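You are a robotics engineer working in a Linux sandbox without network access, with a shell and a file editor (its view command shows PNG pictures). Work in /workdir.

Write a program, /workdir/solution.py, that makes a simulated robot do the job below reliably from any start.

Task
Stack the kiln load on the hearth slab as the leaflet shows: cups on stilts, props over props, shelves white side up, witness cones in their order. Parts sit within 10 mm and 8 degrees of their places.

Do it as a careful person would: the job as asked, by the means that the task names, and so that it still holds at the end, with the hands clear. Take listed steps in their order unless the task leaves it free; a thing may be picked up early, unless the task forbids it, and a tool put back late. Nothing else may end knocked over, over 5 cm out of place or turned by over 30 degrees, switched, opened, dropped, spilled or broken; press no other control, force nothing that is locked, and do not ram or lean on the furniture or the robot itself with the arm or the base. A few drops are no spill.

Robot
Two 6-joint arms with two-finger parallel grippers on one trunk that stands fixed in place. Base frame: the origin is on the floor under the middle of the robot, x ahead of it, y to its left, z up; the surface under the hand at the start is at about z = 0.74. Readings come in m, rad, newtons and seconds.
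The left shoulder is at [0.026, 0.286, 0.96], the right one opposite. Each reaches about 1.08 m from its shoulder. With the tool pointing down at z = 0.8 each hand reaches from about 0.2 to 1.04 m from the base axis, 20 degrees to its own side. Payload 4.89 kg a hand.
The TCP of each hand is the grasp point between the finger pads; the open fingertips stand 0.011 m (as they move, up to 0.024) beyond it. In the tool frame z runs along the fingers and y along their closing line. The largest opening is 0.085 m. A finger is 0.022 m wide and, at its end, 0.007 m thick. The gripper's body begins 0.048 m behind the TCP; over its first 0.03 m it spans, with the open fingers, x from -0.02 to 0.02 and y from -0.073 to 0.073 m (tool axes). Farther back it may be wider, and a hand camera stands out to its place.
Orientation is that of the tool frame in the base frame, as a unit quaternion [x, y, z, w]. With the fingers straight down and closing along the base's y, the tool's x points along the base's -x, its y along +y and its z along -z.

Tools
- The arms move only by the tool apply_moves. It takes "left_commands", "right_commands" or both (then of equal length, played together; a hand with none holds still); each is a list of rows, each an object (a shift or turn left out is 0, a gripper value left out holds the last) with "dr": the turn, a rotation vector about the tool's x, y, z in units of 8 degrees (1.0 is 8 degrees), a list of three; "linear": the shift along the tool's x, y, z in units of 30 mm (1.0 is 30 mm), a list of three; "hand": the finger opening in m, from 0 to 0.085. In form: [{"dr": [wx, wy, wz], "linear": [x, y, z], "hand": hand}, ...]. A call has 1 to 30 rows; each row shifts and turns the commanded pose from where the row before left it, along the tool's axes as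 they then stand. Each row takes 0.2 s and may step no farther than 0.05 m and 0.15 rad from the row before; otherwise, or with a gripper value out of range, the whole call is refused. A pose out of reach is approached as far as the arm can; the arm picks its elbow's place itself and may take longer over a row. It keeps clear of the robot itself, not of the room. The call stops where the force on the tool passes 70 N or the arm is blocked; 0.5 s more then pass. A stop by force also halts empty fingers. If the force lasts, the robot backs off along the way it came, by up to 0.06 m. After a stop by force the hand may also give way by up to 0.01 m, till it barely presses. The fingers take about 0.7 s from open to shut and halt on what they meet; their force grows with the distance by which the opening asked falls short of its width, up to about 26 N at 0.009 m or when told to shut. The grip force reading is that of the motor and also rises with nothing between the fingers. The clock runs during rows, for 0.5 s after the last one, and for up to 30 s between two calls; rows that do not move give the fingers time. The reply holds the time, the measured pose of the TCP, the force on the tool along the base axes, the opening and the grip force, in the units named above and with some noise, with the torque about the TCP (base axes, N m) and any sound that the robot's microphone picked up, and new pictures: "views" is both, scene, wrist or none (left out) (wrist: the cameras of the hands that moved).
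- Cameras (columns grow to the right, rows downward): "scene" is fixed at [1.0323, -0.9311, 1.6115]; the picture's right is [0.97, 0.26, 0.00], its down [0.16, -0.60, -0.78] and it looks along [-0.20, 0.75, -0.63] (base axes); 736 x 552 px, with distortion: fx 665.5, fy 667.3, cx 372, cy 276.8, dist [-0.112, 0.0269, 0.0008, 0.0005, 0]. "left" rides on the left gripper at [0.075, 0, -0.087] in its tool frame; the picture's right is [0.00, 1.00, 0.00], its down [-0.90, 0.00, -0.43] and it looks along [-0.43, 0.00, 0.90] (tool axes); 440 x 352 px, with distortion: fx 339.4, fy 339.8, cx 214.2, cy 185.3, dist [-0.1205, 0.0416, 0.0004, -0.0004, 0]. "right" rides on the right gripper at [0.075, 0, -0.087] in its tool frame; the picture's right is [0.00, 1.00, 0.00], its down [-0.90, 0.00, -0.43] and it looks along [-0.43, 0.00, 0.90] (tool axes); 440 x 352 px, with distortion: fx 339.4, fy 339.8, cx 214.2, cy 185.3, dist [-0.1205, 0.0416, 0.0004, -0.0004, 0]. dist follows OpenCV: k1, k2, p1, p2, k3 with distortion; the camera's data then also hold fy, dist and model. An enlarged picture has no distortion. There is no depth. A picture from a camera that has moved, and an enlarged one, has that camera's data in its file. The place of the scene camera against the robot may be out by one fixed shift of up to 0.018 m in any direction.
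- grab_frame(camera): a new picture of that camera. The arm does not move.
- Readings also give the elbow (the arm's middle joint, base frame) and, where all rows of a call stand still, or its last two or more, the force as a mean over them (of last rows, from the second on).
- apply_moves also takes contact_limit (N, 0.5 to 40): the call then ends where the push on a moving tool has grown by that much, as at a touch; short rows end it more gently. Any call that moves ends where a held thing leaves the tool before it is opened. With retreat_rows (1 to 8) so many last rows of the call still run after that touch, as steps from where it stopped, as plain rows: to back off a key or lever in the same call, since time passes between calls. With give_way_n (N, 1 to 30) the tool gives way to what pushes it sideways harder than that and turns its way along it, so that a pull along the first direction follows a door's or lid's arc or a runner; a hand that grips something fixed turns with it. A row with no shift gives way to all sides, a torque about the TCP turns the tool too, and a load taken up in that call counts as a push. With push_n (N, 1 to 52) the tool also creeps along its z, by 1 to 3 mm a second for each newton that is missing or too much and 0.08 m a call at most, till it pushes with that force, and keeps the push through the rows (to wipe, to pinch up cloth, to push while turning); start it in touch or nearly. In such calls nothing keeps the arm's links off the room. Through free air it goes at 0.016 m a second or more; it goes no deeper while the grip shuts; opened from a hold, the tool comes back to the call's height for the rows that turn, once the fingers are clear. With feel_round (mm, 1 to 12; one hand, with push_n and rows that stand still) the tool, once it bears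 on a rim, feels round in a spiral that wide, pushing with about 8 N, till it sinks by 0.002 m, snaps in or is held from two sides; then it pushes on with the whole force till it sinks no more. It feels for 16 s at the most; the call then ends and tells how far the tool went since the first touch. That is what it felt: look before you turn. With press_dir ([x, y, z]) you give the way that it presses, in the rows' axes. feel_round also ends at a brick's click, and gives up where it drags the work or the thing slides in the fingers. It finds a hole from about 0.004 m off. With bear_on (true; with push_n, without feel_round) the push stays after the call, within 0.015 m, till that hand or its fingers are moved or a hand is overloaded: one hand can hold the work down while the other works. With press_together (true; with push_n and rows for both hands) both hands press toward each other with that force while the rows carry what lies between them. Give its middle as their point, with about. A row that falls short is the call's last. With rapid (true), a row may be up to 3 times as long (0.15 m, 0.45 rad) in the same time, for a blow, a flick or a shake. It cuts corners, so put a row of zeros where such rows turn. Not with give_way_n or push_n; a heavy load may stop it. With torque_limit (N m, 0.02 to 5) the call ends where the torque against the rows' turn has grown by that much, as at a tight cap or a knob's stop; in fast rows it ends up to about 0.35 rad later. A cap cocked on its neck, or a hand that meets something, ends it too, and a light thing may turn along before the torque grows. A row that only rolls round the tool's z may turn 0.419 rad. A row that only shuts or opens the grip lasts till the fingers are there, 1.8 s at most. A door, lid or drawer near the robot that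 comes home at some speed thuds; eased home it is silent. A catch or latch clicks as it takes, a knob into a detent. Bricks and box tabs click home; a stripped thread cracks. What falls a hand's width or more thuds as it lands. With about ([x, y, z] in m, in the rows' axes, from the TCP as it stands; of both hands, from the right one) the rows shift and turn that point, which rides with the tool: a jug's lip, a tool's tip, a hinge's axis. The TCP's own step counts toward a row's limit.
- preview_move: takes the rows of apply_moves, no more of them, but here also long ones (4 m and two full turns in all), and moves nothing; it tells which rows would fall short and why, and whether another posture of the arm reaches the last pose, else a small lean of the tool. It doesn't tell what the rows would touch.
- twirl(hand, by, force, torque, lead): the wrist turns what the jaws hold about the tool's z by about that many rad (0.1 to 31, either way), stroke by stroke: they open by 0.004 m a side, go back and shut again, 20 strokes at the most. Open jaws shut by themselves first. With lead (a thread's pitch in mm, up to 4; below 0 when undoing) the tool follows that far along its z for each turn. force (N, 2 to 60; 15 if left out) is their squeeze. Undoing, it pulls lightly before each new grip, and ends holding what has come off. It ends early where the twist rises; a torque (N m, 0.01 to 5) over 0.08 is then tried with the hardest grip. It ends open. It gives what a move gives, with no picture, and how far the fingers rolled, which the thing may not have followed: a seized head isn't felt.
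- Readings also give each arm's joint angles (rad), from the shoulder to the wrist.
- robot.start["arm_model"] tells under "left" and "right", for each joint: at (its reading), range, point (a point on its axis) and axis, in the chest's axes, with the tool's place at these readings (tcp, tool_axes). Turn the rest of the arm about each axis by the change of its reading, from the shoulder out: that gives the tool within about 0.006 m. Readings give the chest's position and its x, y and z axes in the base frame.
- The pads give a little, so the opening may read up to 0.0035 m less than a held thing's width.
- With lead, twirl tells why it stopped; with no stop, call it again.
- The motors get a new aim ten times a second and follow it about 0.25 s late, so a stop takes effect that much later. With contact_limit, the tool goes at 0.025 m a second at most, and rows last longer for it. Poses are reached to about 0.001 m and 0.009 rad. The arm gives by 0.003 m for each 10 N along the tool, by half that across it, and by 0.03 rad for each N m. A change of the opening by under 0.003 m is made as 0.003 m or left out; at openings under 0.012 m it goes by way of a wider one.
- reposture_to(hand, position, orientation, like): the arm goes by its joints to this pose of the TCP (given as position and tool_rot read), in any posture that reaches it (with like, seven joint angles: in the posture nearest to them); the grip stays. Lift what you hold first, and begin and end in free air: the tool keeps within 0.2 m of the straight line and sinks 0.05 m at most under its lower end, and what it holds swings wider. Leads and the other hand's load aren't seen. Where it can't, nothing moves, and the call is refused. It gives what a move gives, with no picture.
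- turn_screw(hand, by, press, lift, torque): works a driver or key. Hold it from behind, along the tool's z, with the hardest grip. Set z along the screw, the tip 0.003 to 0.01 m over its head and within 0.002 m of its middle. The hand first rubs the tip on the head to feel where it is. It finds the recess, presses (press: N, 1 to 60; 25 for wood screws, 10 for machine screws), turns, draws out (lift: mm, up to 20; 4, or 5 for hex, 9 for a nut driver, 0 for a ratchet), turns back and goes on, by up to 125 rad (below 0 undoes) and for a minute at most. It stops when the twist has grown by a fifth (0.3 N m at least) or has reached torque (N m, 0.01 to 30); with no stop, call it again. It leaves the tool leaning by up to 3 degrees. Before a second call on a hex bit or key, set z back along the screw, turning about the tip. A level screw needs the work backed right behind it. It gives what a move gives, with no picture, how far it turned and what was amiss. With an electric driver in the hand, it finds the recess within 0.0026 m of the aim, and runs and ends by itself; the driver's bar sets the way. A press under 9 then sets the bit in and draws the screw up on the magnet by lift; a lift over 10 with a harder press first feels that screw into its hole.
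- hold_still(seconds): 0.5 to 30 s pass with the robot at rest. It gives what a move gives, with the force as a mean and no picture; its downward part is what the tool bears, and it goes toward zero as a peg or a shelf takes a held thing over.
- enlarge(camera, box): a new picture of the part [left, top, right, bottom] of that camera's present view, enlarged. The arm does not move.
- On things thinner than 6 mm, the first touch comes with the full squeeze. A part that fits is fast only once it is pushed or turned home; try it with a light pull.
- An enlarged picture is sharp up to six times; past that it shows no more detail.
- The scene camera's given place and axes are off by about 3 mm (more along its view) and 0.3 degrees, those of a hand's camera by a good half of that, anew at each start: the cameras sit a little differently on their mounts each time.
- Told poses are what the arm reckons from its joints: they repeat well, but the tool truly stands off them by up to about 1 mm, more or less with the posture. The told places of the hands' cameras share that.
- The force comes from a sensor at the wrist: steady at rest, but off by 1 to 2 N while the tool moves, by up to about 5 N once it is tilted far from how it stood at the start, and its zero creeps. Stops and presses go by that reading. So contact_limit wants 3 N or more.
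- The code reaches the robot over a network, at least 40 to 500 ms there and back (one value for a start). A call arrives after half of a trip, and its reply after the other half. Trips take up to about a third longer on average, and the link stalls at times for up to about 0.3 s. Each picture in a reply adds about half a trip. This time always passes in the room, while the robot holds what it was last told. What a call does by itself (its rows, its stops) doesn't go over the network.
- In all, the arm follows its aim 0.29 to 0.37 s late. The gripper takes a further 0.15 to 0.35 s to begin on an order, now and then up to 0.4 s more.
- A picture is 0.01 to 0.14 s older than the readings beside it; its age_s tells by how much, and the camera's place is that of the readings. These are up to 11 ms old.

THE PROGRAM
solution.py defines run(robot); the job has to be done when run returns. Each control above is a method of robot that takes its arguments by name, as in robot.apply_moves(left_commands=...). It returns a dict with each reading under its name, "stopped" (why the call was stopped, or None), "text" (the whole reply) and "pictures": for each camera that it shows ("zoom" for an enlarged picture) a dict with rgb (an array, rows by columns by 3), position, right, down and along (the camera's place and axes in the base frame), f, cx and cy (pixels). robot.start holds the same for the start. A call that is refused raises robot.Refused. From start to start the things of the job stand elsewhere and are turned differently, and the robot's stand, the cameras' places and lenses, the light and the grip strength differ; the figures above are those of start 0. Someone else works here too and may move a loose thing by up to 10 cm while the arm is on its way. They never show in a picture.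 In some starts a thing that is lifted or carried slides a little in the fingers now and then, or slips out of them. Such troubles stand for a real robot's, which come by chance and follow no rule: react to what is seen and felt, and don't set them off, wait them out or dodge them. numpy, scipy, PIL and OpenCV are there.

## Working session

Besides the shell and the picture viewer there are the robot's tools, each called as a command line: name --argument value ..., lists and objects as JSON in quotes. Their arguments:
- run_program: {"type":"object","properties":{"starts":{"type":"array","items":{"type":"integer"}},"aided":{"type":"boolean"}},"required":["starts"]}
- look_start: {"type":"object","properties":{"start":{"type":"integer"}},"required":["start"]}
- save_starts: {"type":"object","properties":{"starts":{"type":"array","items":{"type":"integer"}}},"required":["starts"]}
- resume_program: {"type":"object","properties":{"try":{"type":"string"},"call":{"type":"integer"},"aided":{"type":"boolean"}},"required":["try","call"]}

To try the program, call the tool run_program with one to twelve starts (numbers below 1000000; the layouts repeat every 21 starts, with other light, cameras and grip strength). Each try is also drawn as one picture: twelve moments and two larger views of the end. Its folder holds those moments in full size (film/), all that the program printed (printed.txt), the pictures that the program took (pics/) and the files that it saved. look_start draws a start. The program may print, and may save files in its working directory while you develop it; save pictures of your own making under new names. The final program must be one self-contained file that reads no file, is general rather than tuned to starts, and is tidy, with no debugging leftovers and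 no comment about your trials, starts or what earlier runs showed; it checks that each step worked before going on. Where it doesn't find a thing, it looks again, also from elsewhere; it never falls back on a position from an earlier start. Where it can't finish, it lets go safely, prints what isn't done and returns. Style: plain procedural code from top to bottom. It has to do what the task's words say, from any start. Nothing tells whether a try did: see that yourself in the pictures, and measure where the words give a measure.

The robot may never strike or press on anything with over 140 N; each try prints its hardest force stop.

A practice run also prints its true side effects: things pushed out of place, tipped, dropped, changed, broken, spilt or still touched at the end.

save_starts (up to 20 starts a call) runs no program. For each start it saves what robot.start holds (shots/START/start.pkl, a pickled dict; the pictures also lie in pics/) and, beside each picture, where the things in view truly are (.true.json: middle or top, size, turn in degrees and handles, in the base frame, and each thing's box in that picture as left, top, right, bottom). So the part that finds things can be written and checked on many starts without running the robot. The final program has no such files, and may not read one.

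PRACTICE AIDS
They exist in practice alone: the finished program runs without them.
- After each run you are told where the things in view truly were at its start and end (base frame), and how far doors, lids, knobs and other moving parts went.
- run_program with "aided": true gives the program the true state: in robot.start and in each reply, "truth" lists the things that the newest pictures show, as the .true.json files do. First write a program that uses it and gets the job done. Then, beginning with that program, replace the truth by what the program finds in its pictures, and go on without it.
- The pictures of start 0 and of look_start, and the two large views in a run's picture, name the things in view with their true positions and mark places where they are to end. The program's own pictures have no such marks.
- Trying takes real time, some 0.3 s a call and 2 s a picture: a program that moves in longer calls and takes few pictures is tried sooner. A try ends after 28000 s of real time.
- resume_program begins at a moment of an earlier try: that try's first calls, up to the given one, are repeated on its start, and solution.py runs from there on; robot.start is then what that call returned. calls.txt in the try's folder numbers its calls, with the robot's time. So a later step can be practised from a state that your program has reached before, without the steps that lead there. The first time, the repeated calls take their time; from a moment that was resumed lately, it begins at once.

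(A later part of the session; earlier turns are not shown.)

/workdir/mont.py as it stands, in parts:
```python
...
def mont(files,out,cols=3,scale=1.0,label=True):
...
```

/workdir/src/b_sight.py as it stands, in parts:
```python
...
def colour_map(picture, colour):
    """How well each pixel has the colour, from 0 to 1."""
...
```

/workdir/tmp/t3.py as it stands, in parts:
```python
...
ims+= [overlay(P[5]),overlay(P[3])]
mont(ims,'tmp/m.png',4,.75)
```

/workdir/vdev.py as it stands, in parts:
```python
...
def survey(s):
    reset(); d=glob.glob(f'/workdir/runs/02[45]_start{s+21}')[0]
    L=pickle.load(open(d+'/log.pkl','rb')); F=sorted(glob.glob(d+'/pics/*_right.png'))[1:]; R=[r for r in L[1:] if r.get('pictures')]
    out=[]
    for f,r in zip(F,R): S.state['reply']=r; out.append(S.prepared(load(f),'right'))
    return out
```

```bash
cd /workdir; cat src/b_sight.py
```

```text
# ---------------------------------------------------------------- shapes

def ring(radius, z, n=36, at=(0.0, 0.0)):
    """A regular polygon, anticlockwise from above, with a corner toward +y."""
    angle = np.pi / 2 + 2 * np.pi * np.arange(n) / n
    return np.stack([at[0] + radius * np.cos(angle), at[1] + radius * np.sin(angle), np.full(n, z)], -1)


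def oblong(x, y, z):
    return np.array([[x, y, z], [-x, y, z], [-x, -y, z], [x, -y, z]])


def shape(levels, marks=(), folds=0):
    """A convex body on z = 0, the outlines on its faces, and how many turns of it look alike (0: all)."""
    corners = np.concatenate(levels)
    return {'corners': corners, 'marks': list(marks), 'folds': folds,
            'rough': np.concatenate([level[::max(1, len(level) // 12)] for level in (levels[0], levels[-1])]),
            'height': corners[:, 2].max(), 'radius': np.hypot(corners[:, 0], corners[:, 1]).max()}


def block_shape(x, y, height, marks=(), folds=1):
    low, high = oblong(x, y, 0), oblong(x, y, height)
    faces = [high, low[::-1]] + [np.array([low[i - 1], low[i], high[i], high[i - 1]]) for i in range(4)]
    return shape([low, high], faces + list(marks), folds)


def prop_shape(height):
    return shape([ring(0.0122, 0), ring(0.013, 0.001), ring(0.013, height - 0.001), ring(0.0122, height)],
                 [ring(0.0126, height), ring(0.006, height), ring(0.0126, 0)[::-1], ring(0.006, 0)[::-1]])


PROP_SPOTS = [(0.0, 0.0605), (-0.06, -0.06), (0.06, -0.06)]
STILT_SPOTS = [(-0.0435, 0.0075), (0.0435, 0.0075)]
SOCKETS = [(-0.027, 0.0), (0.0, 0.0), (0.027, 0.0)]
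CONE_FOOT, CONE_TOP, SOCKET, SOCKET_DEPTH = 0.00924, 0.0048, 0.0103, 0.0095
PINS = ring(0.0136, 0.011, 3)
SHAPES = {
    'slab': block_shape(0.09, 0.09, 0.03, [ring(0.0146, 0.03, at=spot) for spot in PROP_SPOTS]),
    'stilt': shape([ring(0.017, 0), ring(0.017, 0.009)], [ring(0.017, 0.009)], 3),
    'cup': shape([ring(0.0205, 0), ring(0.0223, 0.005), ring(0.0237, 0.012), ring(0.0247, 0.025),
                  ring(0.0247, 0.0405), ring(0.0237, 0.042)], [ring(0.0214, 0.041)]),
    'tall prop': prop_shape(0.065),
    'short prop': prop_shape(0.05),
    'shelf': block_shape(0.08, 0.08, 0.009, folds=4),
    'holder': block_shape(0.043, 0.0135, 0.0125, [ring(SOCKET, 0.0125, 3, spot) for spot in SOCKETS]),
    'cone': shape([ring(CONE_FOOT, 0, 3), ring(CONE_FOOT, 0.0095, 3), ring(CONE_TOP, 0.0398, 3)],
                  [ring(CONE_TOP, 0.0398, 3)], 3),
    'dish': shape([ring(0.0226, 0), ring(0.0268, 0.006), ring(0.0285, 0.013), ring(0.0292, 0.0198),
                   ring(0.0282, 0.0213)], [ring(0.0258, 0.0203)]),
    'rack': block_shape(0.056, 0.0625, 0.044, folds=2),
    'leaflet': block_shape(0.21, 0.15, 0.002),
}
RACK_SLOTS = [np.array([x, 0.0, 0.086]) for x in (-0.024, 0.024)]
SHAPES['rack']['pieces'] = [(block_shape(0.0045, 0.08, 0.001), 'sand', slot + 0.079 * UP) for slot in RACK_SLOTS]

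# Hue (degrees), saturation and brightness, each from and to, once the table is made a plain grey of 1.
COLOURS = {
    'terracotta': (8, 29, 0.25, 9, 0, 9), 'tan': (29, 44, 0.3, 9, 0, 9), 'yellow': (42, 68, 0.3, 9, 0, 9),
    'green': (80, 170, 0.14, 9, 0, 9), 'blue': (195, 232, 0.25, 9, 0, 9), 'purple': (240, 295, 0.17, 9, 0, 9),
    'pink': (315, 367, 0.17, 9, 0, 9), 'cream': (22, 58, 0.11, 0.44, 1.1, 9), 'sand': (22, 58, 0.2, 0.6, 1.15, 9),
    'white': (0, 360, -9, 0.16, 1.2, 9), 'paper': (0, 360, -9, 0.25, 1.2, 9), 'black': (0, 360, -9, 9, -9, 0.5),
    'grey': (0, 360, -9, 0.22, 0.45, 1.45),
}


# ---------------------------------------------------------------- pictures

def project(picture, points):
    local = (points - picture['eye']) @ picture['axes']
    return picture['f'] * local[..., :2] / np.maximum(local[..., 2:], 0.005) + picture['centre']


def on_level(picture, pixels, z):
    """Where the rays through these pixels meet the height z."""
    flat = (np.asarray(pixels, float) - picture['centre']) / picture['f']
    rays = np.concatenate([flat, np.ones_like(flat[..., :1])], -1) @ picture['axes'].T
    return picture['eye'] + rays * ((z - picture['eye'][2]) / np.minimum(rays[..., 2], -1e-3))[..., None]


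def sampled(image, pixels):
    flat = np.clip(pixels, -9999, 9999).astype(np.float32).reshape(-1, pixels.shape[-2], 2)
    values = cv2.remap(image, flat[..., 0], flat[..., 1], cv2.INTER_LINEAR, borderMode=cv2.BORDER_CONSTANT)
    return values.reshape(pixels.shape[:-1] + image.shape[2:])


def paint(mask, picture, points, value, grow=0):
    """Fills the outline of a convex body."""
    hull = cv2.convexHull(np.round(np.clip(project(picture, points), -9999, 9999) * 8).astype(np.int32))
    cv2.fillConvexPoly(mask, hull, value, shift=3)
    if grow >= 1:
        cv2.polylines(mask, [hull], True, value, min(200, 2 * int(grow)), shift=3)


def paint_balls(mask, picture, centres, radii, value):
    depths = (centres - picture['eye']) @ picture['axes'][:, 2]
    for pixel, radius, depth in zip(project(picture, centres), radii, depths):
        if depth > radius + 0.005 and np.abs(pixel).max() < 9999:
            cv2.circle(mask, (int(pixel[0]), int(pixel[1])), int(picture['f'] * radius / depth) + 1, value, -1)


def finger_ends(width):
    """The corners of the two fingers' ends (tool frame)."""
    tip = fingertip(width)
    side = [(0.0, tip), (0.0075, tip), (0.0135, tip - 0.008), (0.0135, tip - 0.04), (0.0, tip - 0.04)]
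    return [np.array([[x, s * (width / 2 + y), z] for x in (-0.011, 0.011) for y, z in side]) for s in (-1, 1)]


def hide_robot(picture):
    for hand in HANDS:
        p, R = pose(hand)
        balls = gripper_balls(opening(hand))[42:]
        if hand == picture['camera']:
            balls = balls[balls[:, 2] > -0.066]
        else:
            paint_balls(picture['free'], picture, *forward(hand, joints(hand))[2:], 0)
        paint_balls(picture['free'], picture, carried(p, R, balls[:, :3]), balls[:, 3] + 0.002, 0)
        for corners in finger_ends(opening(hand)):
            points = carried(p, R, corners)
            depth = ((points - picture['eye']) @ picture['axes'][:, 2]).min()
            if depth > 0.02:
                paint(picture['free'], picture, points, 0, 0.002 * picture['f'] / depth)


def table_colour(picture):
    """The colour of the bare table in a picture, or None where too little of it shows."""
    pixels = np.stack(np.mgrid[:picture['free'].shape[1]:4, :picture['free'].shape[0]:4], -1)
    points = on_level(picture, pixels, TABLE)
    rgb = sampled(picture['rgb'], pixels)
    bare = (sampled(picture['free'], pixels) > 0) & on_table(points) & (rgb.min(-1) > 0.6 * rgb.max(-1))
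    rgb = rgb[bare & ~hidden(picture['eye'], points + 0.001 * UP, thing_bodies())]
    if len(rgb) < 300:
        return None
    grey = rgb.mean(1)
    return np.median(rgb[np.abs(grey / np.percentile(grey, 40) - 1) < 0.15], axis=0)


def prepared(raw, camera):
    """A picture without distortion, with the mask of what the robot itself leaves free."""
    rgb = raw['rgb'].astype(np.float32)
    inside = np.ones(rgb.shape[:2], np.uint8)
    centre = np.array([raw['cx'], raw['cy']], float)
    whole = raw.get('dist') is not None and np.any(raw['dist'])
    if whole:
        lens = np.array([[raw['f'], 0, raw['cx']], [0, raw.get('fy', raw['f']), raw['cy']], [0, 0, 1]])
        centre += BORDER
        plain = np.array([[raw['f'], 0, centre[0]], [0, raw['f'], centre[1]], [0, 0, 1]])
        size = (rgb.shape[1] + 2 * BORDER, rgb.shape[0] + 2 * BORDER)
        maps = cv2.initUndistortRectifyMap(lens, np.array(raw['dist']), None, plain, size, cv2.CV_32FC1)
        rgb = np.clip(cv2.remap(rgb, *maps, cv2.INTER_CUBIC, borderMode=cv2.BORDER_REPLICATE), 0, 255)
        inside = cv2.remap(inside, *maps, cv2.INTER_NEAREST)
    picture = {'camera': camera, 'rgb': rgb, 'eye': np.array(raw['position'], float), 'f': float(raw['f']),
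               'centre': centre, 'axes': np.array([raw['right'], raw['down'], raw['along']], float).T,
               'inside': inside, 'free': inside.copy(), 'tool': pose(camera), 'maps': {}}
    hide_robot(picture)
    grey = table_colour(picture) if whole else None
    if grey is not None:
        state['grey'][camera] = grey
    picture['hsv'] = cv2.cvtColor(cv2.GaussianBlur(rgb, (0, 0), 0.6) / np.float32(state['grey'][camera]),
                                  cv2.COLOR_RGB2HSV)
    log = np.log(rgb + 25)
    light = log.mean(-1, keepdims=True)
    picture['tones'] = cv2.GaussianBlur(np.concatenate([light, 1.5 * (log - light)], -1), (0, 0), 0.7)
    return picture


def colour_map(picture, colour):
    """How well each pixel has the colour, from 0 to 1."""
    if colour not in picture['maps']:
        def band(x, low, high, soft):
            return np.clip(np.minimum(x - low, high - x) / soft + 0.5, 0, 1)
        first, last, dull, rich, dark, bright = COLOURS[colour]
        hue, saturation, value = np.moveaxis(picture['hsv'], -1, 0)
        found = band(saturation, dull, rich, 0.08) * band(value, dark, bright, 0.2)
        if last - first < 360:
            found *= band(wrap(hue - (first + last) / 2, 360), (first - last) / 2, (last - first) / 2, 4)
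        picture['maps'][colour] = found.astype(np.float32)
    return picture['maps'][colour]


def hidden(eye, points, bodies):
    """Which points have one of the bodies, taken as a box, between them and the eye."""
    covered = np.zeros(points.shape[:-1], bool)
    for body in bodies:
        start, rays = (eye - body['centre']) @ body['R'], (points - eye) @ body['R'] + 1e-9
        half = body['half'] * ([0.9, 0.9, 1] if body['round'] else 1)
        a, b = (-half - start) / rays, (half - start) / rays
        enter, leave = np.minimum(a, b).max(-1), np.maximum(a, b).min(-1)
        covered |= (enter < leave) & (enter < 0.99) & (leave > 0)
    return covered


# ---------------------------------------------------------------- finding shapes by their colour

COMPASS = ring(1, 0, 16)[:, :2]


def likeness(form, colour, p, R, picture, bodies, blur):
    """For poses of a shape: how much more of the colour lies within its outline than round it, and how much shows."""
    corners = carried(p, R, form['rough'])
    pixels = project(picture, corners)
    middle = pixels.mean(-2, keepdims=True)
    rim = np.take_along_axis(pixels, (pixels @ COMPASS.T).argmax(-2)[..., None], -2)
    sides = np.roll(rim, -1, -2) - rim
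    spokes = np.concatenate([rim + share * sides for share in (0.17, 0.5, 0.83)], -2) - middle
    lengths = np.tile(np.linalg.norm(sides, axis=-1), 3) + 1e-3
    normals = np.concatenate([sides] * 3, -2)[..., ::-1] * [1, -1] / lengths[..., None]
    inner = middle + spokes * (1 - blur) - 0.7 * normals
    outer = middle + spokes * (1 + blur) + 2 * normals
    weights = lengths / lengths.sum(-1, keepdims=True) * sampled(picture['free'], inner)
    image = colour_map(picture, colour)
    around = np.where(sampled(picture['free'], outer) > 0, sampled(image, outer), 0.25)
    found = 0.65 * sampled(image, inner) + 0.35 * sampled(image, middle + spokes * 0.5) - 0.8 * around
    shown = weights.sum(-1)
    probes = (corners[..., ::max(1, corners.shape[-2] // 8), :] * 2 + corners.mean(-2, keepdims=True)) / 3
    return (found * weights).sum(-1) / (shown + 1e-6), shown * (1 - hidden(picture['eye'], probes, bodies).mean(-1))


def support(form, colour, p, R, pictures, bodies, blur=0.1):
    """The likeness over all the pictures that show the poses well, with that of any pieces that go with the shape."""
    total, weight = 0.0, 0.3
    for picture in pictures:
        found, shown = likeness(form, colour, p, R, picture, bodies, blur)
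        total, weight = total + found * shown ** 3, weight + shown ** 3
    pieces = [support(piece, tint, p + R @ at, R, pictures, bodies, 6 * blur - 0.1)
              for piece, tint, at in form.get('pieces', ())]
    return np.mean([total / weight] + pieces, axis=0)


def search(form, colour, pictures, bodies, most=6, level=TABLE, lean=np.eye(3), turns=(-np.pi, np.pi)):
    """The likeliest places, turns and supports of a shape that rests at that level, leaning like that."""
    chance = np.random.default_rng(0)
    corners = form['rough'] @ lean.T
    middle, size = corners.mean(0), np.ptp(corners, axis=0)[:2].max() / 2
    rest = level - corners[:, 2].min()

    def poses(x):
        turn = about(2, x[:, 2])
        return np.c_[x[:, :2], np.full(len(x), rest)] - turn @ (middle * [1, 1, 0]), turn @ lean

    spots = np.concatenate([on_level(picture, np.argwhere(colour_map(picture, colour) * picture['free'] > 0.6)[:, ::-1],
                                     rest + middle[2])[:, :2] for picture in pictures])
    spots = np.unique(np.round(spots[on_table(spots)] / 0.005), axis=0) * 0.005
    if len(spots) == 0:
        return []
    count = min(6000, 6 * len(spots))
    x = np.c_[chance.permutation(spots)[np.arange(count) % len(spots)], chance.uniform(*turns, count)]
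    for reach in (0.3, 0.25, 0.2, 0.15, 0.1, 0.07, 0.05, 0.03, 0.02, 0.0):
        scores = support(form, colour, *poses(x), pictures, bodies, min(0.2, 0.03 + reach))
        best = []
        while len(best) < most + 40 * reach and scores.max() > -9:
            k = scores.argmax()
            best.append((x[k], scores[k]))
            scores[np.linalg.norm(x[:, :2] - x[k, :2], axis=1) < 0.5 * size + 0.007] = -9
        x = np.repeat([found for found, _ in best], 48, axis=0)
        x += (chance.normal(0, reach, x.shape) * [size, size, np.ptp(turns) / 3] * chance.uniform(0, 1.3, x.shape)
              * (np.arange(len(x)) % 48 > 0)[:, None])
    return [(p, R, score) for p, R, (_, score) in zip(*poses(x[::48]), best) if score > 0.1]


# ---------------------------------------------------------------- fitting shapes to edges

def edge_points(form, p, R, picture):
    """Points (the body's frame) on the edges that show, their normals in the picture, and which are outline."""
    corners = form['corners']
    pixels = project(picture, carried(p, R, corners))
    loops = [corners[cv2.convexHull(pixels.astype(np.float32), returnPoints=False)[:, 0]]]
    eye = (picture['eye'] - p) @ R
    loops += [loop for loop in form['marks']
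              if unit(eye - loop[0]) @ unit(np.cross(loop[1] - loop[0], loop[2] - loop[1])) > 0.2]
    spacing = max(2.5, min(np.ptp(pixels, axis=0).max(), 440) / 40)
    points, normals, outer = [], [], []
    for k, loop in enumerate(loops):
        loop = np.concatenate([loop, loop[:1]])
        path = project(picture, carried(p, R, loop))
        steps = np.diff(path, axis=0)
        lengths = np.maximum(np.linalg.norm(steps, axis=1), 1e-6)
        run = np.r_[0, np.cumsum(lengths)]
        n = int(np.clip(run[-1] / spacing, 6, 600))
        along = (np.arange(n) + 0.5) * run[-1] / n
        i = np.searchsorted(run, along) - 1
        depths = np.maximum((carried(p, R, loop) - picture['eye']) @ picture['axes'][:, 2], 0.005)
        share = (along - run[i]) / lengths[i]
        share = share * depths[i] / (share * depths[i] + (1 - share) * depths[i + 1])
        points.append(loop[i] + share[:, None] * (loop[i + 1] - loop[i]))
        turning = np.sign(np.sum(path[:-1, 0] * path[1:, 1] - path[1:, 0] * path[:-1, 1]))
        normals.append(turning * steps[i, ::-1] * [1, -1] / lengths[i, None])
        outer.append(np.full(n, k == 0))
    return np.concatenate(points), np.concatenate(normals), np.concatenate(outer)


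def edge_offsets(picture, pixels, normals, spread, outer, colour):
    """How far along each normal the nearest clear edge lies, how clear it is (0 to 1), and which points show."""
    reach = int(2.5 * spread) + 2
    offsets = np.arange(-reach, reach + 1.0)
    lines = pixels[:, None] + offsets[:, None] * normals[:, None]
    tangents = normals[:, None, ::-1] * [1, -1]
    tones = sum(sampled(picture['tones'], lines + k * tangents) for k in (-1, 0, 1)) / 3
    free = sampled(picture['free'], lines)
    slope = np.linalg.norm(tones[:, 2:] - tones[:, :-2], axis=-1) / 2
    peak = (slope[:, 1:-1] >= slope[:, :-2]) & (slope[:, 1:-1] >= slope[:, 2:]) & (free[:, :-4] * free[:, 4:] > 0)
    clear = slope[:, 1:-1] ** 2 / (slope[:, 1:-1] ** 2 + 0.04 ** 2) * peak
    liked = clear * np.exp(-0.5 * (offsets[2:-2] / spread) ** 2)
    if colour:
        has = sampled(colour_map(picture, colour), lines)
        liked *= np.where(outer[:, None], 0.15 + np.clip(has[:, :-4] - has[:, 4:], 0, 1), 1)
    i, j = np.arange(len(pixels)), liked.argmax(1)
    before, here, after = slope[i, j], slope[i, j + 1], slope[i, j + 2]
    found = offsets[j + 2] + np.clip(0.5 * (after - before) / (2 * here - before - after + 1e-9), -0.5, 0.5)
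    return found, clear[i, j], free[:, reach - 2:reach + 3].min(1) > 0


def fit(form, colour, p, R, pictures, slack, bodies=(), play=0.003, frame=np.eye(3)):
    """Moves a shape, which is off by about the play, onto its edges in the pictures.

    slack: how far it may shift along, and turn about, the axes of the frame. Also gives the share of
    its visible edges that were found, and the largest share of its edges that a picture shows.
    """
    p0, R0 = p, R
    stiffness = 1 / np.maximum(slack, 1e-6) ** 2
    for narrowing in (1, 1, 0.7, 0.5, 0.35, 0.25, 0.15, 0.1, 0.05, 0.05):
        H = np.diag(stiffness)
        g = -stiffness * np.r_[(p - p0) @ frame, turn_vector(R @ R0.T) @ frame]
        good, seen, visible = 0.0, 0, 0.0
        for picture in pictures:
            points, normals, outer = edge_points(form, p, R, picture)
            arms = points @ R.T
            pixels = project(picture, p + arms)
            depth = np.maximum((p + arms - picture['eye']) @ picture['axes'][:, 2], 0.005)
            spread = np.clip(narrowing * play * picture['f'] / np.median(depth), 1.2, 40)
            found, clear, shown = edge_offsets(picture, pixels, normals, spread, outer, colour)
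            shown &= ~hidden(picture['eye'], p + arms, bodies)
            clear = clear * shown
            lean = -np.sum(normals * (pixels - picture['centre']), axis=1)
            push = np.c_[picture['f'] * normals, lean] @ picture['axes'].T / depth[:, None]
            J = np.c_[push @ frame, np.cross(arms, push) @ frame]
            weight = clear / (1 + (found / spread) ** 2) ** 2 / spread ** 2 * min(1, 60 / (shown.sum() + 1))
            H += J.T @ (J * weight[:, None])
            g += J.T @ (found * weight)
            good += np.sum(clear * np.exp(-0.5 * (found / 1.5) ** 2))
            seen, visible = seen + shown.sum(), max(visible, shown.mean())
        step = np.linalg.solve(H, g)
        p, R = p + frame @ step[:3], turn_matrix(frame @ step[3:]) @ R
    return p, R, good / max(seen, 1), visible
```

```bash
cd /workdir; cat src/c_world.py src/d_find.py src/z_t.py src/z_dev.py; cat build.sh
```

```text
# ---------------------------------------------------------------- the room and the things in it

BENCH = about(2, -np.pi / 4)
LEAFLET_LEAN = about(0, np.radians(62))
ON_EDGE = about(1, np.pi / 2)
# The shape and the colour of each thing.
KINDS = {
    'leaflet': ('leaflet', 'paper'), 'slab': ('slab', 'cream'), 'rack': ('rack', 'tan'),
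    'first shelf': ('shelf', None), 'second shelf': ('shelf', None),
    'first stilt': ('stilt', 'white'), 'second stilt': ('stilt', 'white'),
    'blue cup': ('cup', 'blue'), 'green cup': ('cup', 'green'),
    'holder': ('holder', 'terracotta'), 'dish': ('dish', 'terracotta'),
    'first tall prop': ('tall prop', 'tan'), 'second tall prop': ('tall prop', 'tan'),
    'third tall prop': ('tall prop', 'tan'),
    'first short prop': ('short prop', 'black'), 'second short prop': ('short prop', 'black'),
    'third short prop': ('short prop', 'black'),
    'yellow cone': ('cone', 'yellow'), 'pink cone': ('cone', 'pink'), 'purple cone': ('cone', 'purple'),
}


def kind(name):
    return KINDS[name][0]


def form_of(name):
    return SHAPES[kind(name)]


def on_table(points, inset=0.0):
    """Which points lie over the part of the table that this job takes up."""
    local = points[..., :2] @ BENCH[:2, :2]
    return (np.abs(local - [0.6, 0.53]) < [0.48 - inset, 0.41 - inset]).all(-1)


def room(wary=True):
    """The table, the wall, the shelving beside the left arm, and the robot's own trunk."""
    return [solid(BENCH @ [0.9, 0.53, TABLE - 0.1], BENCH, [0.78, 0.41, 0.1], margin=0.02),
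            solid(BENCH @ [0.5, 1.06, 1.2], BENCH, [1.5, 0.1, 1.2]),
            solid(BENCH @ [-0.45 if wary else -0.505, 0.79, 1.0], BENCH, [0.5, 0.2, 1.0], margin=0.012),
            solid([-0.09, 0, 1.1], np.eye(3), [0.035, 0.035, 0.45], True),
            solid([-0.05, 0, 1.65], np.eye(3), [0.12, 0.13, 0.15]),
            solid([0.0, 0, 0.7], np.eye(3), [0.17, 0.53, 0.1])]


def body_of(name, p, R):
    form = form_of(name)
    half = np.abs(form['corners']).max(0) * [1, 1, 0.5]
    if kind(name) == 'leaflet':
        return dict(solid(p - R[:, 2] * 0.04, R, half + [0.005, 0.005, 0.042]), name=name)
    if form['folds'] in (0, 3):
        half[:2] = form['radius']
    if kind(name) == 'stilt':
        half[2] += 0.002
    return dict(solid(p + R[:, 2] * half[2], R, half, form['folds'] in (0, 3), 0.02), name=name)


def thing_bodies(but=(), places=None):
    places = state['places'] if places is None else places
    return [body_of(name, *place) for name, place in places.items() if name not in but]


def obstacles(hand, but=(), places=None, wary=True):
    return room(wary) + other_arm(hand) + state['clutter'] + thing_bodies(but, places)


# ---------------------------------------------------------------- finding the things

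RESTING = np.array([0.01, 0.01, 0.001, 0.0, 0.0, 0.3])
SHELVES = ('first shelf', 'second shelf')


def turned_by_pins(p, R, pictures):
    """A stilt's axes, turned so that its pins lie on the dark spots."""
    turns = R @ about(2, np.radians(np.arange(-60, 60, 2)))
    near = np.concatenate([PINS + offset for offset in ring(0.0008, 0, 4)])
    light = sum(sampled(picture['tones'], project(picture, carried(p, turns, near)))[..., 0].mean(1) * picture['f']
                for picture in pictures)
    return turns[light.argmin()]


def settled(name, p, R, pictures, bodies, play, slack=RESTING, every_turn=False):
    """The fit of a thing near that pose: its place, its axes, how sure it is (0 to 1) and how much of it shows."""
    form, colour = form_of(name), KINDS[name][1]
    turns = {'slab': (0, 90, 180, 270), 'holder': (0, 180), 'cone': (0, 20, 40, 60, 80, 100)}.get(kind(name), (0,))
    fits = [fit(form, colour, p, R @ about(2, np.radians(turn)), pictures, slack, bodies, play)
            for turn in (turns if every_turn else turns[:1])]
    p, R, quality, visible = max(fits, key=lambda found: found[2])
    if kind(name) == 'stilt':
        R = turned_by_pins(p, R, pictures)
    if colour:
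        quality *= np.clip(support(form, colour, p[None], R[None], pictures, bodies)[0] / 0.45, 0, 1)
    return p, R, quality, visible


def sightings(name, pictures, bodies, play=0.004, **how):
    """Places where a thing like this one shows, the surest first."""
    found = []
    for p, R, score in search(form_of(name), KINDS[name][1], pictures, bodies, **how):
        p, R, quality, _ = settled(name, p, R, pictures, bodies, play, every_turn=True)
        found.append((quality * (0.5 + score), p, R))
    return sorted(found, key=lambda sighting: -sighting[0])


def white_side_out(p, R, pictures, bodies):
    """A shelf's pose, turned over if need be so that its z leaves the white face."""
    patch = np.array([[x, y, 0] for x in (-0.06, -0.03, 0, 0.03, 0.06) for y in (-0.06, -0.03, 0, 0.03, 0.06)])
    over = (p + R[:, 2] * form_of(SHELVES[0])['height'], R @ about(0, np.pi))
    vote = 0.0
    for picture in pictures:
        for sign, (origin, axes) in ((1, (p, R)), (-1, over)):
            points = carried(origin, axes, patch)
            pixels = project(picture, points)
            facing = np.maximum(unit(points - picture['eye']) @ axes[:, 2] - 0.08, 0)
            shown = sampled(picture['free'], pixels) * ~hidden(picture['eye'], points, bodies)
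            vote += sign * np.sum(facing * shown * np.sign(sampled(picture['hsv'], pixels)[:, 1] - 0.33))
    return (p, R) if vote >= 0 else over


def find_shelves(pictures):
    places = state['places']
    for p, R, score in search(SHAPES['rack'], 'tan', pictures, thing_bodies(), most=3):
        trial = dict(places, rack=(p, R))
        trial.update({name: (p + R @ (slot - [0.0045, 0, 0]), R @ ON_EDGE) for name, slot in zip(SHELVES, RACK_SLOTS)})
        qualities = []
        for play in (0.014, 0.005):
            for name in SHELVES:
                *trial[name], quality, _ = fit(SHAPES['shelf'], None, *trial[name], pictures,
                                               np.array([0.005, 0.02, 0.001, 0.002, 0.02, 0.03]),
                                               thing_bodies([name], trial), play, R)
                qualities.append(quality)
        if min(qualities[-2:]) > 0.5:
            for name in SHELVES:
                places[name] = white_side_out(*trial[name], pictures, thing_bodies([name], trial))
            middle = np.mean([body['centre'] for body in thing_bodies() if body['name'] in SHELVES], axis=0)
            places['rack'] = (np.array([middle[0], middle[1], TABLE]), R)
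            return


def find_things(pictures):
    """Looks in the pictures for each thing whose place is not known, the large ones first."""
    places = state['places']
    large = {'slab': {'most': 2, 'play': 0.006},
             'leaflet': {'most': 8, 'play': 0.015, 'lean': LEAFLET_LEAN, 'turns': (-1.4, -0.2)}}
    for name, how in large.items():
        if name not in places:
            for score, p, R in sightings(name, pictures, thing_bodies(), **how)[:1]:
                if score > 0.4:
                    places[name] = settled(name, p, R, pictures, thing_bodies(), 0.005)[:2]
    if 'rack' not in places:
        find_shelves(pictures)
    lost = [name for name in KINDS if name not in places and kind(name) not in ('slab', 'leaflet', 'rack', 'shelf')]
    found = [(*sighting, look) for look in dict.fromkeys(KINDS[name] for name in lost)
             for sighting in sightings(next(name for name in lost if KINDS[name] == look), pictures, thing_bodies())]
    for score, p, R, look in sorted(found, key=lambda sighting: -sighting[0]):
        name = next((name for name in lost if KINDS[name] == look and name not in places), None)
        middle = p + R[:, 2] * SHAPES[look[0]]['height'] / 2
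        apart = min([distance(body, middle) for body in thing_bodies()] + [1])
        state.setdefault('scores', []).append((look, round(score, 2), name is not None and score > 0.3 and apart > 0.004))
        if name and score > 0.3 and apart > 0.004:
            places[name] = (p, R)


def map_clutter(pictures):
    """Low boxes round whatever else lies on the table."""
    step = 0.003
    grid = np.stack(np.meshgrid(np.arange(0.13, 1.07, step), np.arange(0.13, 0.9, step), [TABLE + 0.004]), -1)[:, :, 0]
    points, bodies = grid @ BENCH.T, thing_bodies()
    views, bare = np.zeros(grid.shape[:2]), np.zeros(grid.shape[:2])
    for picture in pictures:
        pixels = project(picture, points)
        shown = (sampled(picture['free'], pixels) > 0) & ~hidden(picture['eye'], points, bodies)
        views += shown
        bare += shown * sampled(colour_map(picture, 'grey'), pixels)
    taken = (views > 0) & (bare < 0.25 * views)
    for body in bodies:
        taken &= distance(body, points) > 0.008
    taken = cv2.morphologyEx(taken.astype(np.uint8), cv2.MORPH_OPEN, np.ones((3, 3), np.uint8))
    state['clutter'] = []
    for outline in cv2.findContours(taken, cv2.RETR_EXTERNAL, cv2.CHAIN_APPROX_SIMPLE)[0]:
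        middle, size, angle = cv2.minAreaRect(outline)
        if size[0] * size[1] * step ** 2 > 0.00015:
            centre = BENCH @ np.r_[grid[0, 0, :2] + step * np.array(middle), TABLE + 0.009]
            half = np.r_[step * (np.array(size) + 1) / 2, 0.009]
            state['clutter'].append(solid(centre, BENCH @ about(2, np.radians(angle)), half, margin=0.02))


TUCKED = np.array([0.3, -0.9, 2.0, 1.1, 1.57, 0.3])
# What the first pictures look at (bench frame), from how far, how steeply, and toward which heading.
SURVEY = [((0.85, 0.42, 0.74), 0.48, 65, 30), ((0.89, 0.66, 0.83), 0.42, 50, 45), ((0.8, 0.66, 0.83), 0.42, 60, 15),
          ((0.55, 0.78, 0.87), 0.58, 42, 45), ((0.56, 0.66, 0.74), 0.42, 70, 45), ((0.29, 0.69, 0.74), 0.45, 65, 60),
          ((0.3, 0.45, 0.74), 0.48, 70, 45), ((0.55, 0.4, 0.74), 0.48, 70, 45)]


def viewpoint(hand, target, away, slope, bearing, bodies, blockers=()):
    """Joint angles from which the hand's camera has the target in the clear part of its picture, or None."""
    yaw, tilt = (a.ravel() for a in np.meshgrid(np.radians(np.arange(0, 360, 15)), np.radians(np.arange(-50, 41, 5))))
    R = pointing(yaw, tilt)
    sight = R @ about(1, 0.08 - CAMERA_LEAN) @ UP
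    q, ok = inverse(hand, target - away * sight - R @ CAMERA_PLACE, R)
    ok &= (q[:, 2] > 0.35) & ~hidden(target, target - away * sight, blockers)
    wanted = about(2, np.radians(bearing)) @ about(1, np.radians(90 + slope)) @ UP
    cost = 3 * np.linalg.norm(sight - wanted, axis=1) + 0.5 * np.abs(wrap(yaw - np.radians(bearing)))
    for k in np.argsort(cost):
        if ok[k] and arm_gap(hand, q[k], gripper_balls(WIDEST), bodies) > 0.03:
            return q[k]
    return None


def run(robot):
    state.update(robot=robot, places={}, clutter=[], grey={})
    noted(robot.start)
    blanket = [solid(BENCH @ [0.62, 0.82, 0.88], BENCH, [0.3, 0.12, 0.16]), solid(BENCH @ [0.85, 0.62, 0.82], BENCH, [0.15, 0.2, 0.1]),
               solid(BENCH @ [0.6, 0.53, 0.76], BENCH, [0.48, 0.41, 0.06])]
    way = find_way('left', joints('left'), TUCKED, gripper_balls(WIDEST), obstacles('left') + blanket)
    follow('left', way)
    for target, *view in SURVEY:
        q = viewpoint('right', BENCH @ target, *view, obstacles('right') + blanket)
        if not hasattr(robot, 'twirl') and not hasattr(robot, '__getattr__'):
            p, R = forward('right', q)[:2]
            print(q, (p + R @ CAMERA_PLACE) @ BENCH, np.degrees(heading(R[:, 1])) - 90)
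        way = find_way('right', joints('right'), q, gripper_balls(WIDEST), obstacles('right') + blanket)
        follow('right', way, views='wrist')


import pickle, time
np.set_printoptions(precision=4, suppress=True, linewidth=200)
_noted = noted
LOG = []


def noted(reply):
    LOG.append({k: (v if k != 'pictures' else sorted(v)) for k, v in reply.items() if k not in ('arm_model',)})
    if 'leant' in reply.get('text', '') or reply.get('stopped'):
        print('   call', len(LOG) - 1, reply.get('stopped'), [l for l in reply['text'].split('\n') if 'leant' in l])
    return _noted(reply)


_run = run


def run(robot):
    try:
        _run(robot)
    finally:
        pickle.dump(LOG, open('log.pkl', 'wb'))
        pickle.dump({k: state.get(k) for k in ('places', 'clutter')}, open('state.pkl', 'wb'))
        print('cpu', round(time.process_time(), 1))
#!/bin/bash
# build.sh parts...
cd /workdir; for f in "$@"; do cat src/$f.py; done > solution.py
```

```bash
cd /workdir; cat dev.py vdev.py fake.py tmp/t1.py mont.py src/z_base.py; ls tmp runs | head -120
```

```text
import numpy as np, cv2, json, pickle, glob, os
from PIL import Image
from mont import mont
np.set_printoptions(precision=4,suppress=True,linewidth=200)
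def load(f):
    f=f.replace('.png','')
    p=json.load(open(f+'.json')); p={k:(np.array(v) if isinstance(v,list) else v) for k,v in p.items()}
    p['rgb']=np.array(Image.open(f+'.png').convert('RGB')); return p
def proj(p,X):
    d=np.asarray(X,float)-p['position']
    z=d@p['along']; x=d@p['right']/z; y=d@p['down']/z
    k=p.get('dist',np.zeros(5)); r=x*x+y*y; g=1+k[0]*r+k[1]*r*r
    xd=x*g+2*k[2]*x*y+k[3]*(r+2*x*x); yd=y*g+k[2]*(r+2*y*y)+2*k[3]*x*y
    uv=np.stack([p['f']*xd+p['cx'],p.get('fy',p['f'])*yd+p['cy']],-1)
    uv[(z<0)|(r>1.2)]=-1e4
    return uv
def ray(p,u,v):
    K=np.array([[p['f'],0,p['cx']],[0,p.get('fy',p['f']),p['cy']],[0,0,1]])
    x,y=cv2.undistortPoints(np.array([[[u,v]]],float),K,p.get('dist',np.zeros(5)))[0,0]
    return x*p['right']+y*p['down']+p['along']
def bp(p,u,v,z):
    r=ray(p,u,v); return p['position']+r*(z-p['position'][2])/r[2]
def tri(obs):
    A=np.zeros((3,3));b=np.zeros(3)
    for p,u,v in obs:
        r=ray(p,u,v); r/=np.linalg.norm(r); M=np.eye(3)-np.outer(r,r); A+=M; b+=M@p['position']
    return np.linalg.solve(A,b)
def top(p,z=.74,x=(1.3,.1),y=(.65,-.55),res=.003,grid=True):
    X,Y=np.meshgrid(np.arange(x[0],x[1],-res),np.arange(y[0],y[1],-res),indexing='ij')
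    uv=proj(p,np.stack([X,Y,X*0+z],-1)).astype(np.float32)
    im=cv2.remap(p['rgb'],uv[...,0],uv[...,1],cv2.INTER_LINEAR)
    if grid:
        for g in np.arange(-1,1.5,.2):
            i=int(round((x[0]-g)/res)); j=int(round((y[0]-g)/res))
            if 0<=i<im.shape[0]: im[i,::3]=(0,255,255)
            if 0<=j<im.shape[1]: im[::3,j]=(0,255,255)
    return im
def truth(s):
    T={}
    for c in ['scene','left','right']:
        for t in json.load(open(f'/workdir/shots/{s%21}/pics/000_{c}.true.json'))['things']:
            T[(t['name'],tuple(t['centre']))]=t
    return list(T.values())
def start(s): return pickle.load(open(f'/workdir/shots/{s}/start.pkl','rb'))
import sys; sys.path.insert(0,'/workdir')
from dev import *
import solution as S
from scipy.spatial.transform import Rotation
MOUNT=np.array([[0,1,0],[-.9028,0,-.43],[-.43,0,.9028]]).T
def reset(): S.state.update(places={},clutter=[],grey={})
reset()
def pic(f,cam=None,opening=.085):
    r=load(f); c=cam or ('left' if 'left' in f else 'right')
    R=Rotation.from_matrix(np.array([r['right'],r['down'],r['along']]).T@MOUNT.T)
    o=S.other(c); q=np.array([0.3, -0.9, 2.0, 1.1, 1.57, 0.3]); po,Ro=S.forward(o,q)[:2]
    S.state['reply']={c+'_position':r['position']-R.as_matrix()@S.CAMERA_PLACE,c+'_tool_rot':R.as_quat(),c+'_opening':opening,
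       o+'_position':po,o+'_tool_rot':Rotation.from_matrix(Ro).as_quat(),o+'_opening':.085,o+'_joint angles':np.insert(q,2,0)}
    return S.prepared(r,c)
def logged(d,n,cam):
    """picture of call n in a recorded try"""
    L=pickle.load(open(d+'/log.pkl','rb')); S.state['reply']=L[n]
    f=glob.glob(f'{d}/pics/{n:03d}_*.png'); f=[x for x in f if cam in x or 'zoom' in x][0]
    return S.prepared(load(f),cam)
def draw(P,form,p,R,k=2,im=None,col=(0,255,255)):
    if im is None: im=cv2.resize(P['rgb'].astype(np.uint8),None,fx=k,fy=k,interpolation=cv2.INTER_CUBIC)
    pts,n,o=S.edge_points(form,p,R,P)
    for u,v in (S.project(P,S.carried(p,R,pts))+.5)*k-.5:
        if abs(u)<1e4 and abs(v)<1e4: cv2.circle(im,(int(round(u)),int(round(v))),1 if k>1.5 else 0,col,-1)
    return im
def overlay(P,k=1,places=None):
    im=None
    for n,(p,R) in (places or S.state['places']).items(): im=draw(P,S.form_of(n),p,R,k,im)
    for b in S.state['clutter']:
        uv=(S.project(P,S.carried(b['centre'],b['R'],S.oblong(*b['half'][:2],-b['half'][2])))+.5)*k
        if np.abs(uv).max()<3000: cv2.polylines(im,[uv.astype(np.int32)],True,(255,0,255),1)
    return im
def yaw(R): return np.degrees(np.arctan2(R[1,0],R[0,0]))
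def old_survey(s):
    d=glob.glob(f'/workdir/runs/0[01][09]_start{s}')[0]
    return [pic(f) for f in sorted(glob.glob(d+'/pics/*.png')) if 'scene' not in f and '000_' not in f]
TN={'slab':'hearth slab','tall prop':'tall kiln prop','short prop':'short kiln prop','stilt':'kiln stilt','cup':'chalky espresso cup','shelf':'kiln shelf','holder':'cone holder','cone':'witness cone'}
def terr(s,kind,p,R):
    c=p+R[:,2]*S.SHAPES[kind]['height']/2
    T=[t for t in truth(s) if t['name']==TN.get(kind)]
    if not T: return None
    t=min(T,key=lambda t:np.linalg.norm(c-t['centre'])); f=S.SHAPES[kind]['folds']
    y=yaw(R) if kind!='shelf' else np.degrees(S.heading(R[:,2]))
    return np.linalg.norm((c-t['centre'])[:2])*1000, (S.wrap(y-t['yaw'],360/(f if kind!='shelf' else 1)) if f else 0)
def recorded(d,upto=999):
    """all whole pictures of a recorded try, in order"""
    L=pickle.load(open(d+'/log.pkl','rb')); out=[]
    for n,r in enumerate(L[:upto]):
        for cam in r.get('pictures',[]):
            if cam in ('left','right'):
                S.state['reply']=r; out.append(S.prepared(load(f'{d}/pics/{n:03d}_{cam}'),cam))
    return out
def survey(s):
    reset(); d=glob.glob(f'/workdir/runs/02[45]_start{s+21}')[0]
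    L=pickle.load(open(d+'/log.pkl','rb')); F=sorted(glob.glob(d+'/pics/*_right.png'))[1:]; R=[r for r in L[1:] if r.get('pictures')]
    out=[]
    for f,r in zip(F,R): S.state['reply']=r; out.append(S.prepared(load(f),'right'))
    return out
import solution as S, pickle, time, numpy as np, sys
from scipy.spatial.transform import Rotation
class Fake:
    def __init__(s,d): s.start=d; s.r=dict(d)
    def apply_moves(s,views=None,**k):
        for h in S.HANDS:
            if h+'_commands' in k:
                p=np.array(s.r[h+'_position']);R=Rotation.from_quat(s.r[h+'_tool_rot']).as_matrix()
                for row in k[h+'_commands']:
                    p=p+R@np.array(row['linear'])*.03; R=R@S.turn_matrix(np.array(row['dr'])*np.radians(8))
                q,ok=S.inverse(h,p,R); s.r=dict(s.r)
                s.r[h+'_position']=p; s.r[h+'_tool_rot']=Rotation.from_matrix(R).as_quat(); s.r[h+'_joint angles']=np.insert(q,2,0)
        return s.r
for s in map(int,sys.argv[1:]):
    t=time.time(); d=pickle.load(open(f'shots/{s}/start.pkl','rb')); S.noted(d); print(s,'start gap',S.arm_gap('left',S.joints('left'),S.gripper_balls(.085),S.room()),S.arm_gap('left',S.joints('left'),S.gripper_balls(.085),S.room(False)),S.joints('left'))
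    S._run(Fake(d)); print(time.time()-t)
from vdev import *
import time
from multiprocessing import Pool
cv2.setNumThreads(1)
def one(s):
    P=survey(s); t=time.time(); S.state['scores']=[]
    S.find_things(P); S.map_clutter(P); pl=S.state['places']
    pickle.dump({k:S.state[k] for k in ('places','clutter')},open(f'tmp/world{s}.pkl','wb'))
    o='%2d %.0fs missing %s'%(s,time.time()-t,[n for n in S.KINDS if n not in pl])
    bad=[]
    for n,(p,R) in pl.items():
        e=terr(s,S.kind(n),p,R)
        if e and (e[0]>6 or abs(e[1])>10) and not (S.kind(n)=='cone' and e[0]>20) and not (S.kind(n)=='shelf' and e[0]<6): bad.append((n,np.round(e).tolist()))
    w=[round(float(pl[n][1][:,2]@S.unit(pl['slab'][0]-pl[n][0])),1) for n in S.SHELVES if n in pl]
    ok=[x for x in S.state['scores'] if x[2]]; no=[x for x in S.state['scores'] if not x[2]]
    f=lambda x:'%s %s %.2f'%(x[0][1],x[0][0],x[1])
    return o+' bad %s white %s weakest %s; false %s; clutter %d'%(bad,w,f(ok[-1]),f(no[0]),len(S.state['clutter']))
with Pool(2) as p:
    for o in p.imap(one,range(21)): print(o)
import sys, numpy as np
from PIL import Image, ImageDraw
def mont(files,out,cols=3,scale=1.0,label=True):
    ims=[Image.open(f).convert('RGB') if isinstance(f,str) else Image.fromarray(f) for f in files]
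    ims=[i.resize((int(i.width*scale),int(i.height*scale)),Image.BICUBIC) for i in ims]
    w=max(i.width for i in ims);h=max(i.height for i in ims)
    M=Image.new('RGB',(w*cols,h*((len(ims)+cols-1)//cols)))
    for k,i in enumerate(ims):
        if label and isinstance(files[k],str): ImageDraw.Draw(i).text((3,3),files[k].split('/')[-1],fill=(255,0,255))
        M.paste(i,((k%cols)*w,(k//cols)*h))
    M.save(out)
if __name__=='__main__':
    mont(sys.argv[4:],sys.argv[1],int(sys.argv[2]),float(sys.argv[3]))

def room():
    B = about(2, -np.pi / 4)
    return [solid(B @ [0.9, 0.53, TABLE - 0.1], B, [0.78, 0.41, 0.1], margin=.08),
            solid(B @ [0.5, 1.06, 1.2], B, [1.5, 0.1, 1.2]),
            solid(B @ [-0.51, 0.8, 1.0], B, [0.5, 0.2, 1.0], margin=.012),
            solid([-0.09, 0, 1.1], np.eye(3), [0.035, 0.035, 0.45], True),
            solid([-0.05, 0, 1.65], np.eye(3), [0.12, 0.13, 0.15]),
            solid([0.0, 0, 0.7], np.eye(3), [0.17, 0.53, 0.1]),
            solid(B @ [0.62, 0.8, 0.88], B, [0.27, 0.1, 0.16]),
            solid(B @ [0.82, 0.63, 0.82], B, [0.12, 0.14, 0.1]),
            ]


def aim(eye, target, yaw=None):
    d = unit(np.array(target) - eye)
    R = pointing(heading(d), np.arccos(-d[2]) - CAMERA_LEAN)
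    return np.array(eye) - R @ CAMERA_PLACE, R


def go(hand, p, R, **kw):
    q, ok = inverse(hand, p, R)
    way = find_way(hand, joints(hand), q, gripper_balls(WIDEST), [dict(b, margin=min(b['margin'], .038)) for b in room()] + other_arm(hand)) if ok else None
    if way is None:
        print('no way', hand, p, ok)
        return
    r = follow(hand, way, **kw)
    if r['stopped']:
        print(r['stopped'])



np.set_printoptions(precision=4, suppress=True, linewidth=200)

def wide(camera):
    r = state['robot'].grab_frame(camera=camera)
    P = prepared(r['pictures'][camera], camera); hide_robot(P); state[camera] = P
    return P

def zoom(camera, points, least=74):
    P = state[camera]
    if camera != 'scene':
        p, R = pose(camera)
        P = dict(P, eye=p + R @ CAMERA_PLACE, axes=R @ np.array([[0, 1, 0], [-.9033, 0, -.429], [-.429, 0, .9033]]).T)
    uv = project(P, points) - 20
    c = (uv.max(0) + uv.min(0)) / 2; w = max(least, *(np.ptp(uv, axis=0) * [1.3, 1.3 * 1.25] + 20))
    half = np.array([w, w * .8]) / 2
    c = np.clip(c, half, np.array([440, 352]) - half)
    r = state['robot'].enlarge(camera=camera, box=[int(v) for v in np.r_[c - half, c + half]])
    Z = prepared(r['pictures']['zoom'], camera); hide_robot(Z)
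    return Z

def deg(R):
    return np.degrees(turn_vector(R)).round(1)

def viewpoint(hand, target, az, el, dist, bodies):
    best = None
    for psi in np.radians(np.arange(0, 360, 20)):
        d = about(2, az) @ [np.cos(el), 0, -np.sin(el)]
        R = turn_matrix(d * psi) @ pointing(az, np.pi / 2 - el - CAMERA_LEAN)
        p = target - dist * d - R @ CAMERA_PLACE
        q, ok = inverse(hand, p, R)
        if ok and arm_gap(hand, q, gripper_balls(WIDEST), bodies) > .03:
            c = np.abs(q - joints(hand)).sum()
            if best is None or c < best[0]: best = (c, p, R)
    return best and best[1:]
runs:
003_start0
004_start0
005_start0
006_start0
008_start0
009_start0
009_start1
009_start10
009_start2
009_start3
009_start4
009_start5
009_start6
009_start7
009_start8
009_start9
010_start11
010_start12
010_start13
010_start14
010_start15
010_start16
010_start17
010_start18
010_start19
010_start20
011_start18
012_start18
013_start0
013_start18
014_start18
014_start39
015_start0
015_start18
016_start18
017_start0
018_start18
019_start19
019_start20
019_start4
019_start5
020_start18
021_start0
022_start0
023_start36
024_start21
024_start22
024_start23
024_start24
024_start25
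024_start26
024_start27
024_start28
024_start29
024_start30
024_start31
025_start32
025_start33
025_start34
025_start35
025_start36
025_start37
025_start38
025_start39
025_start40
025_start41

tmp:
O.pkl
a.png
b_sight_old.py
c1.py
col.py
m.png
m2.png
m3.png
ov.py
ov0.png
ov12.png
ov16.png
ov20.png
ov4.png
ov8.png
t.py
t1.py
t2.py
t3.py
world0.pkl
world1.pkl
world10.pkl
world11.pkl
world12.pkl
world13.pkl
world14.pkl
world15.pkl
world16.pkl
world17.pkl
world18.pkl
world19.pkl
world2.pkl
world20.pkl
world3.pkl
world4.pkl
world5.pkl
world6.pkl
world7.pkl
world8.pkl
world9.pkl
```

View /workdir/start0/pics/000_scene.png

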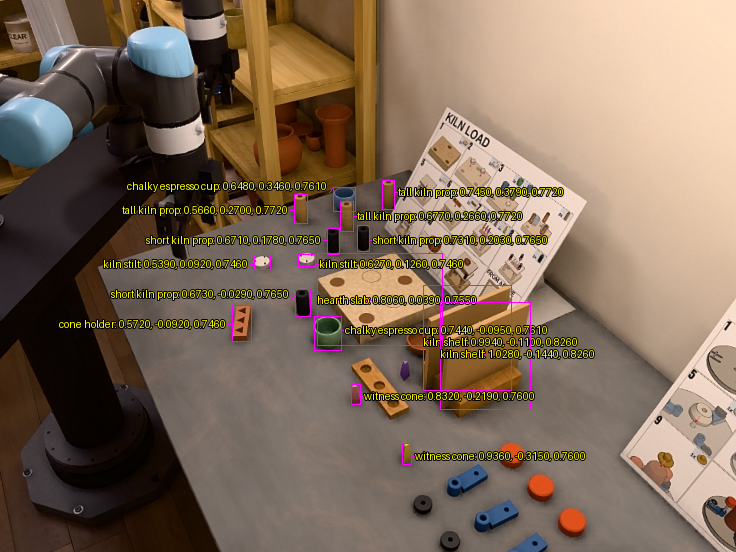

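```bash
cd /workdir; python3 - <<'E'
import re
s=open('src/b_sight.py').read()
s=s.replace('''    if colour not in picture['maps']:
        def band(''','''    if colour == 'print' and colour not in picture['maps']:
        def closed(image, size):
            return cv2.morphologyEx(image, cv2.MORPH_CLOSE, np.ones((size, size), np.uint8))
        paper = colour_map(picture, 'paper')
        light = picture['tones'][..., 0]
        ink = np.clip((closed(light, 7) - light) / 0.06 - 0.5, 0, 1) * closed(paper, 15)
        picture['maps'][colour] = closed(np.clip(4 * cv2.blur(ink, (9, 9)), 0, 1), 21)
    if colour not in picture['maps']:
        def band(''')
open('src/b_sight.py','w').write(s)
E
./build.sh a_arm b_sight c_world d_find z_t z_dev
cat > tmp/t2.py <<'E'
from vdev import *
ims=[]
for s in (8,11,19):
    P=survey(s)
    for k in (3,4):
        ims.append(P[k]['rgb'].astype(np.uint8)); ims.append(np.repeat((S.colour_map(P[k],'print')*255).astype(np.uint8)[...,None],3,2))
mont(ims,'tmp/m.png',4,0.7)
E
python3 - < tmp/t2.py
```

```text
(no output)
```

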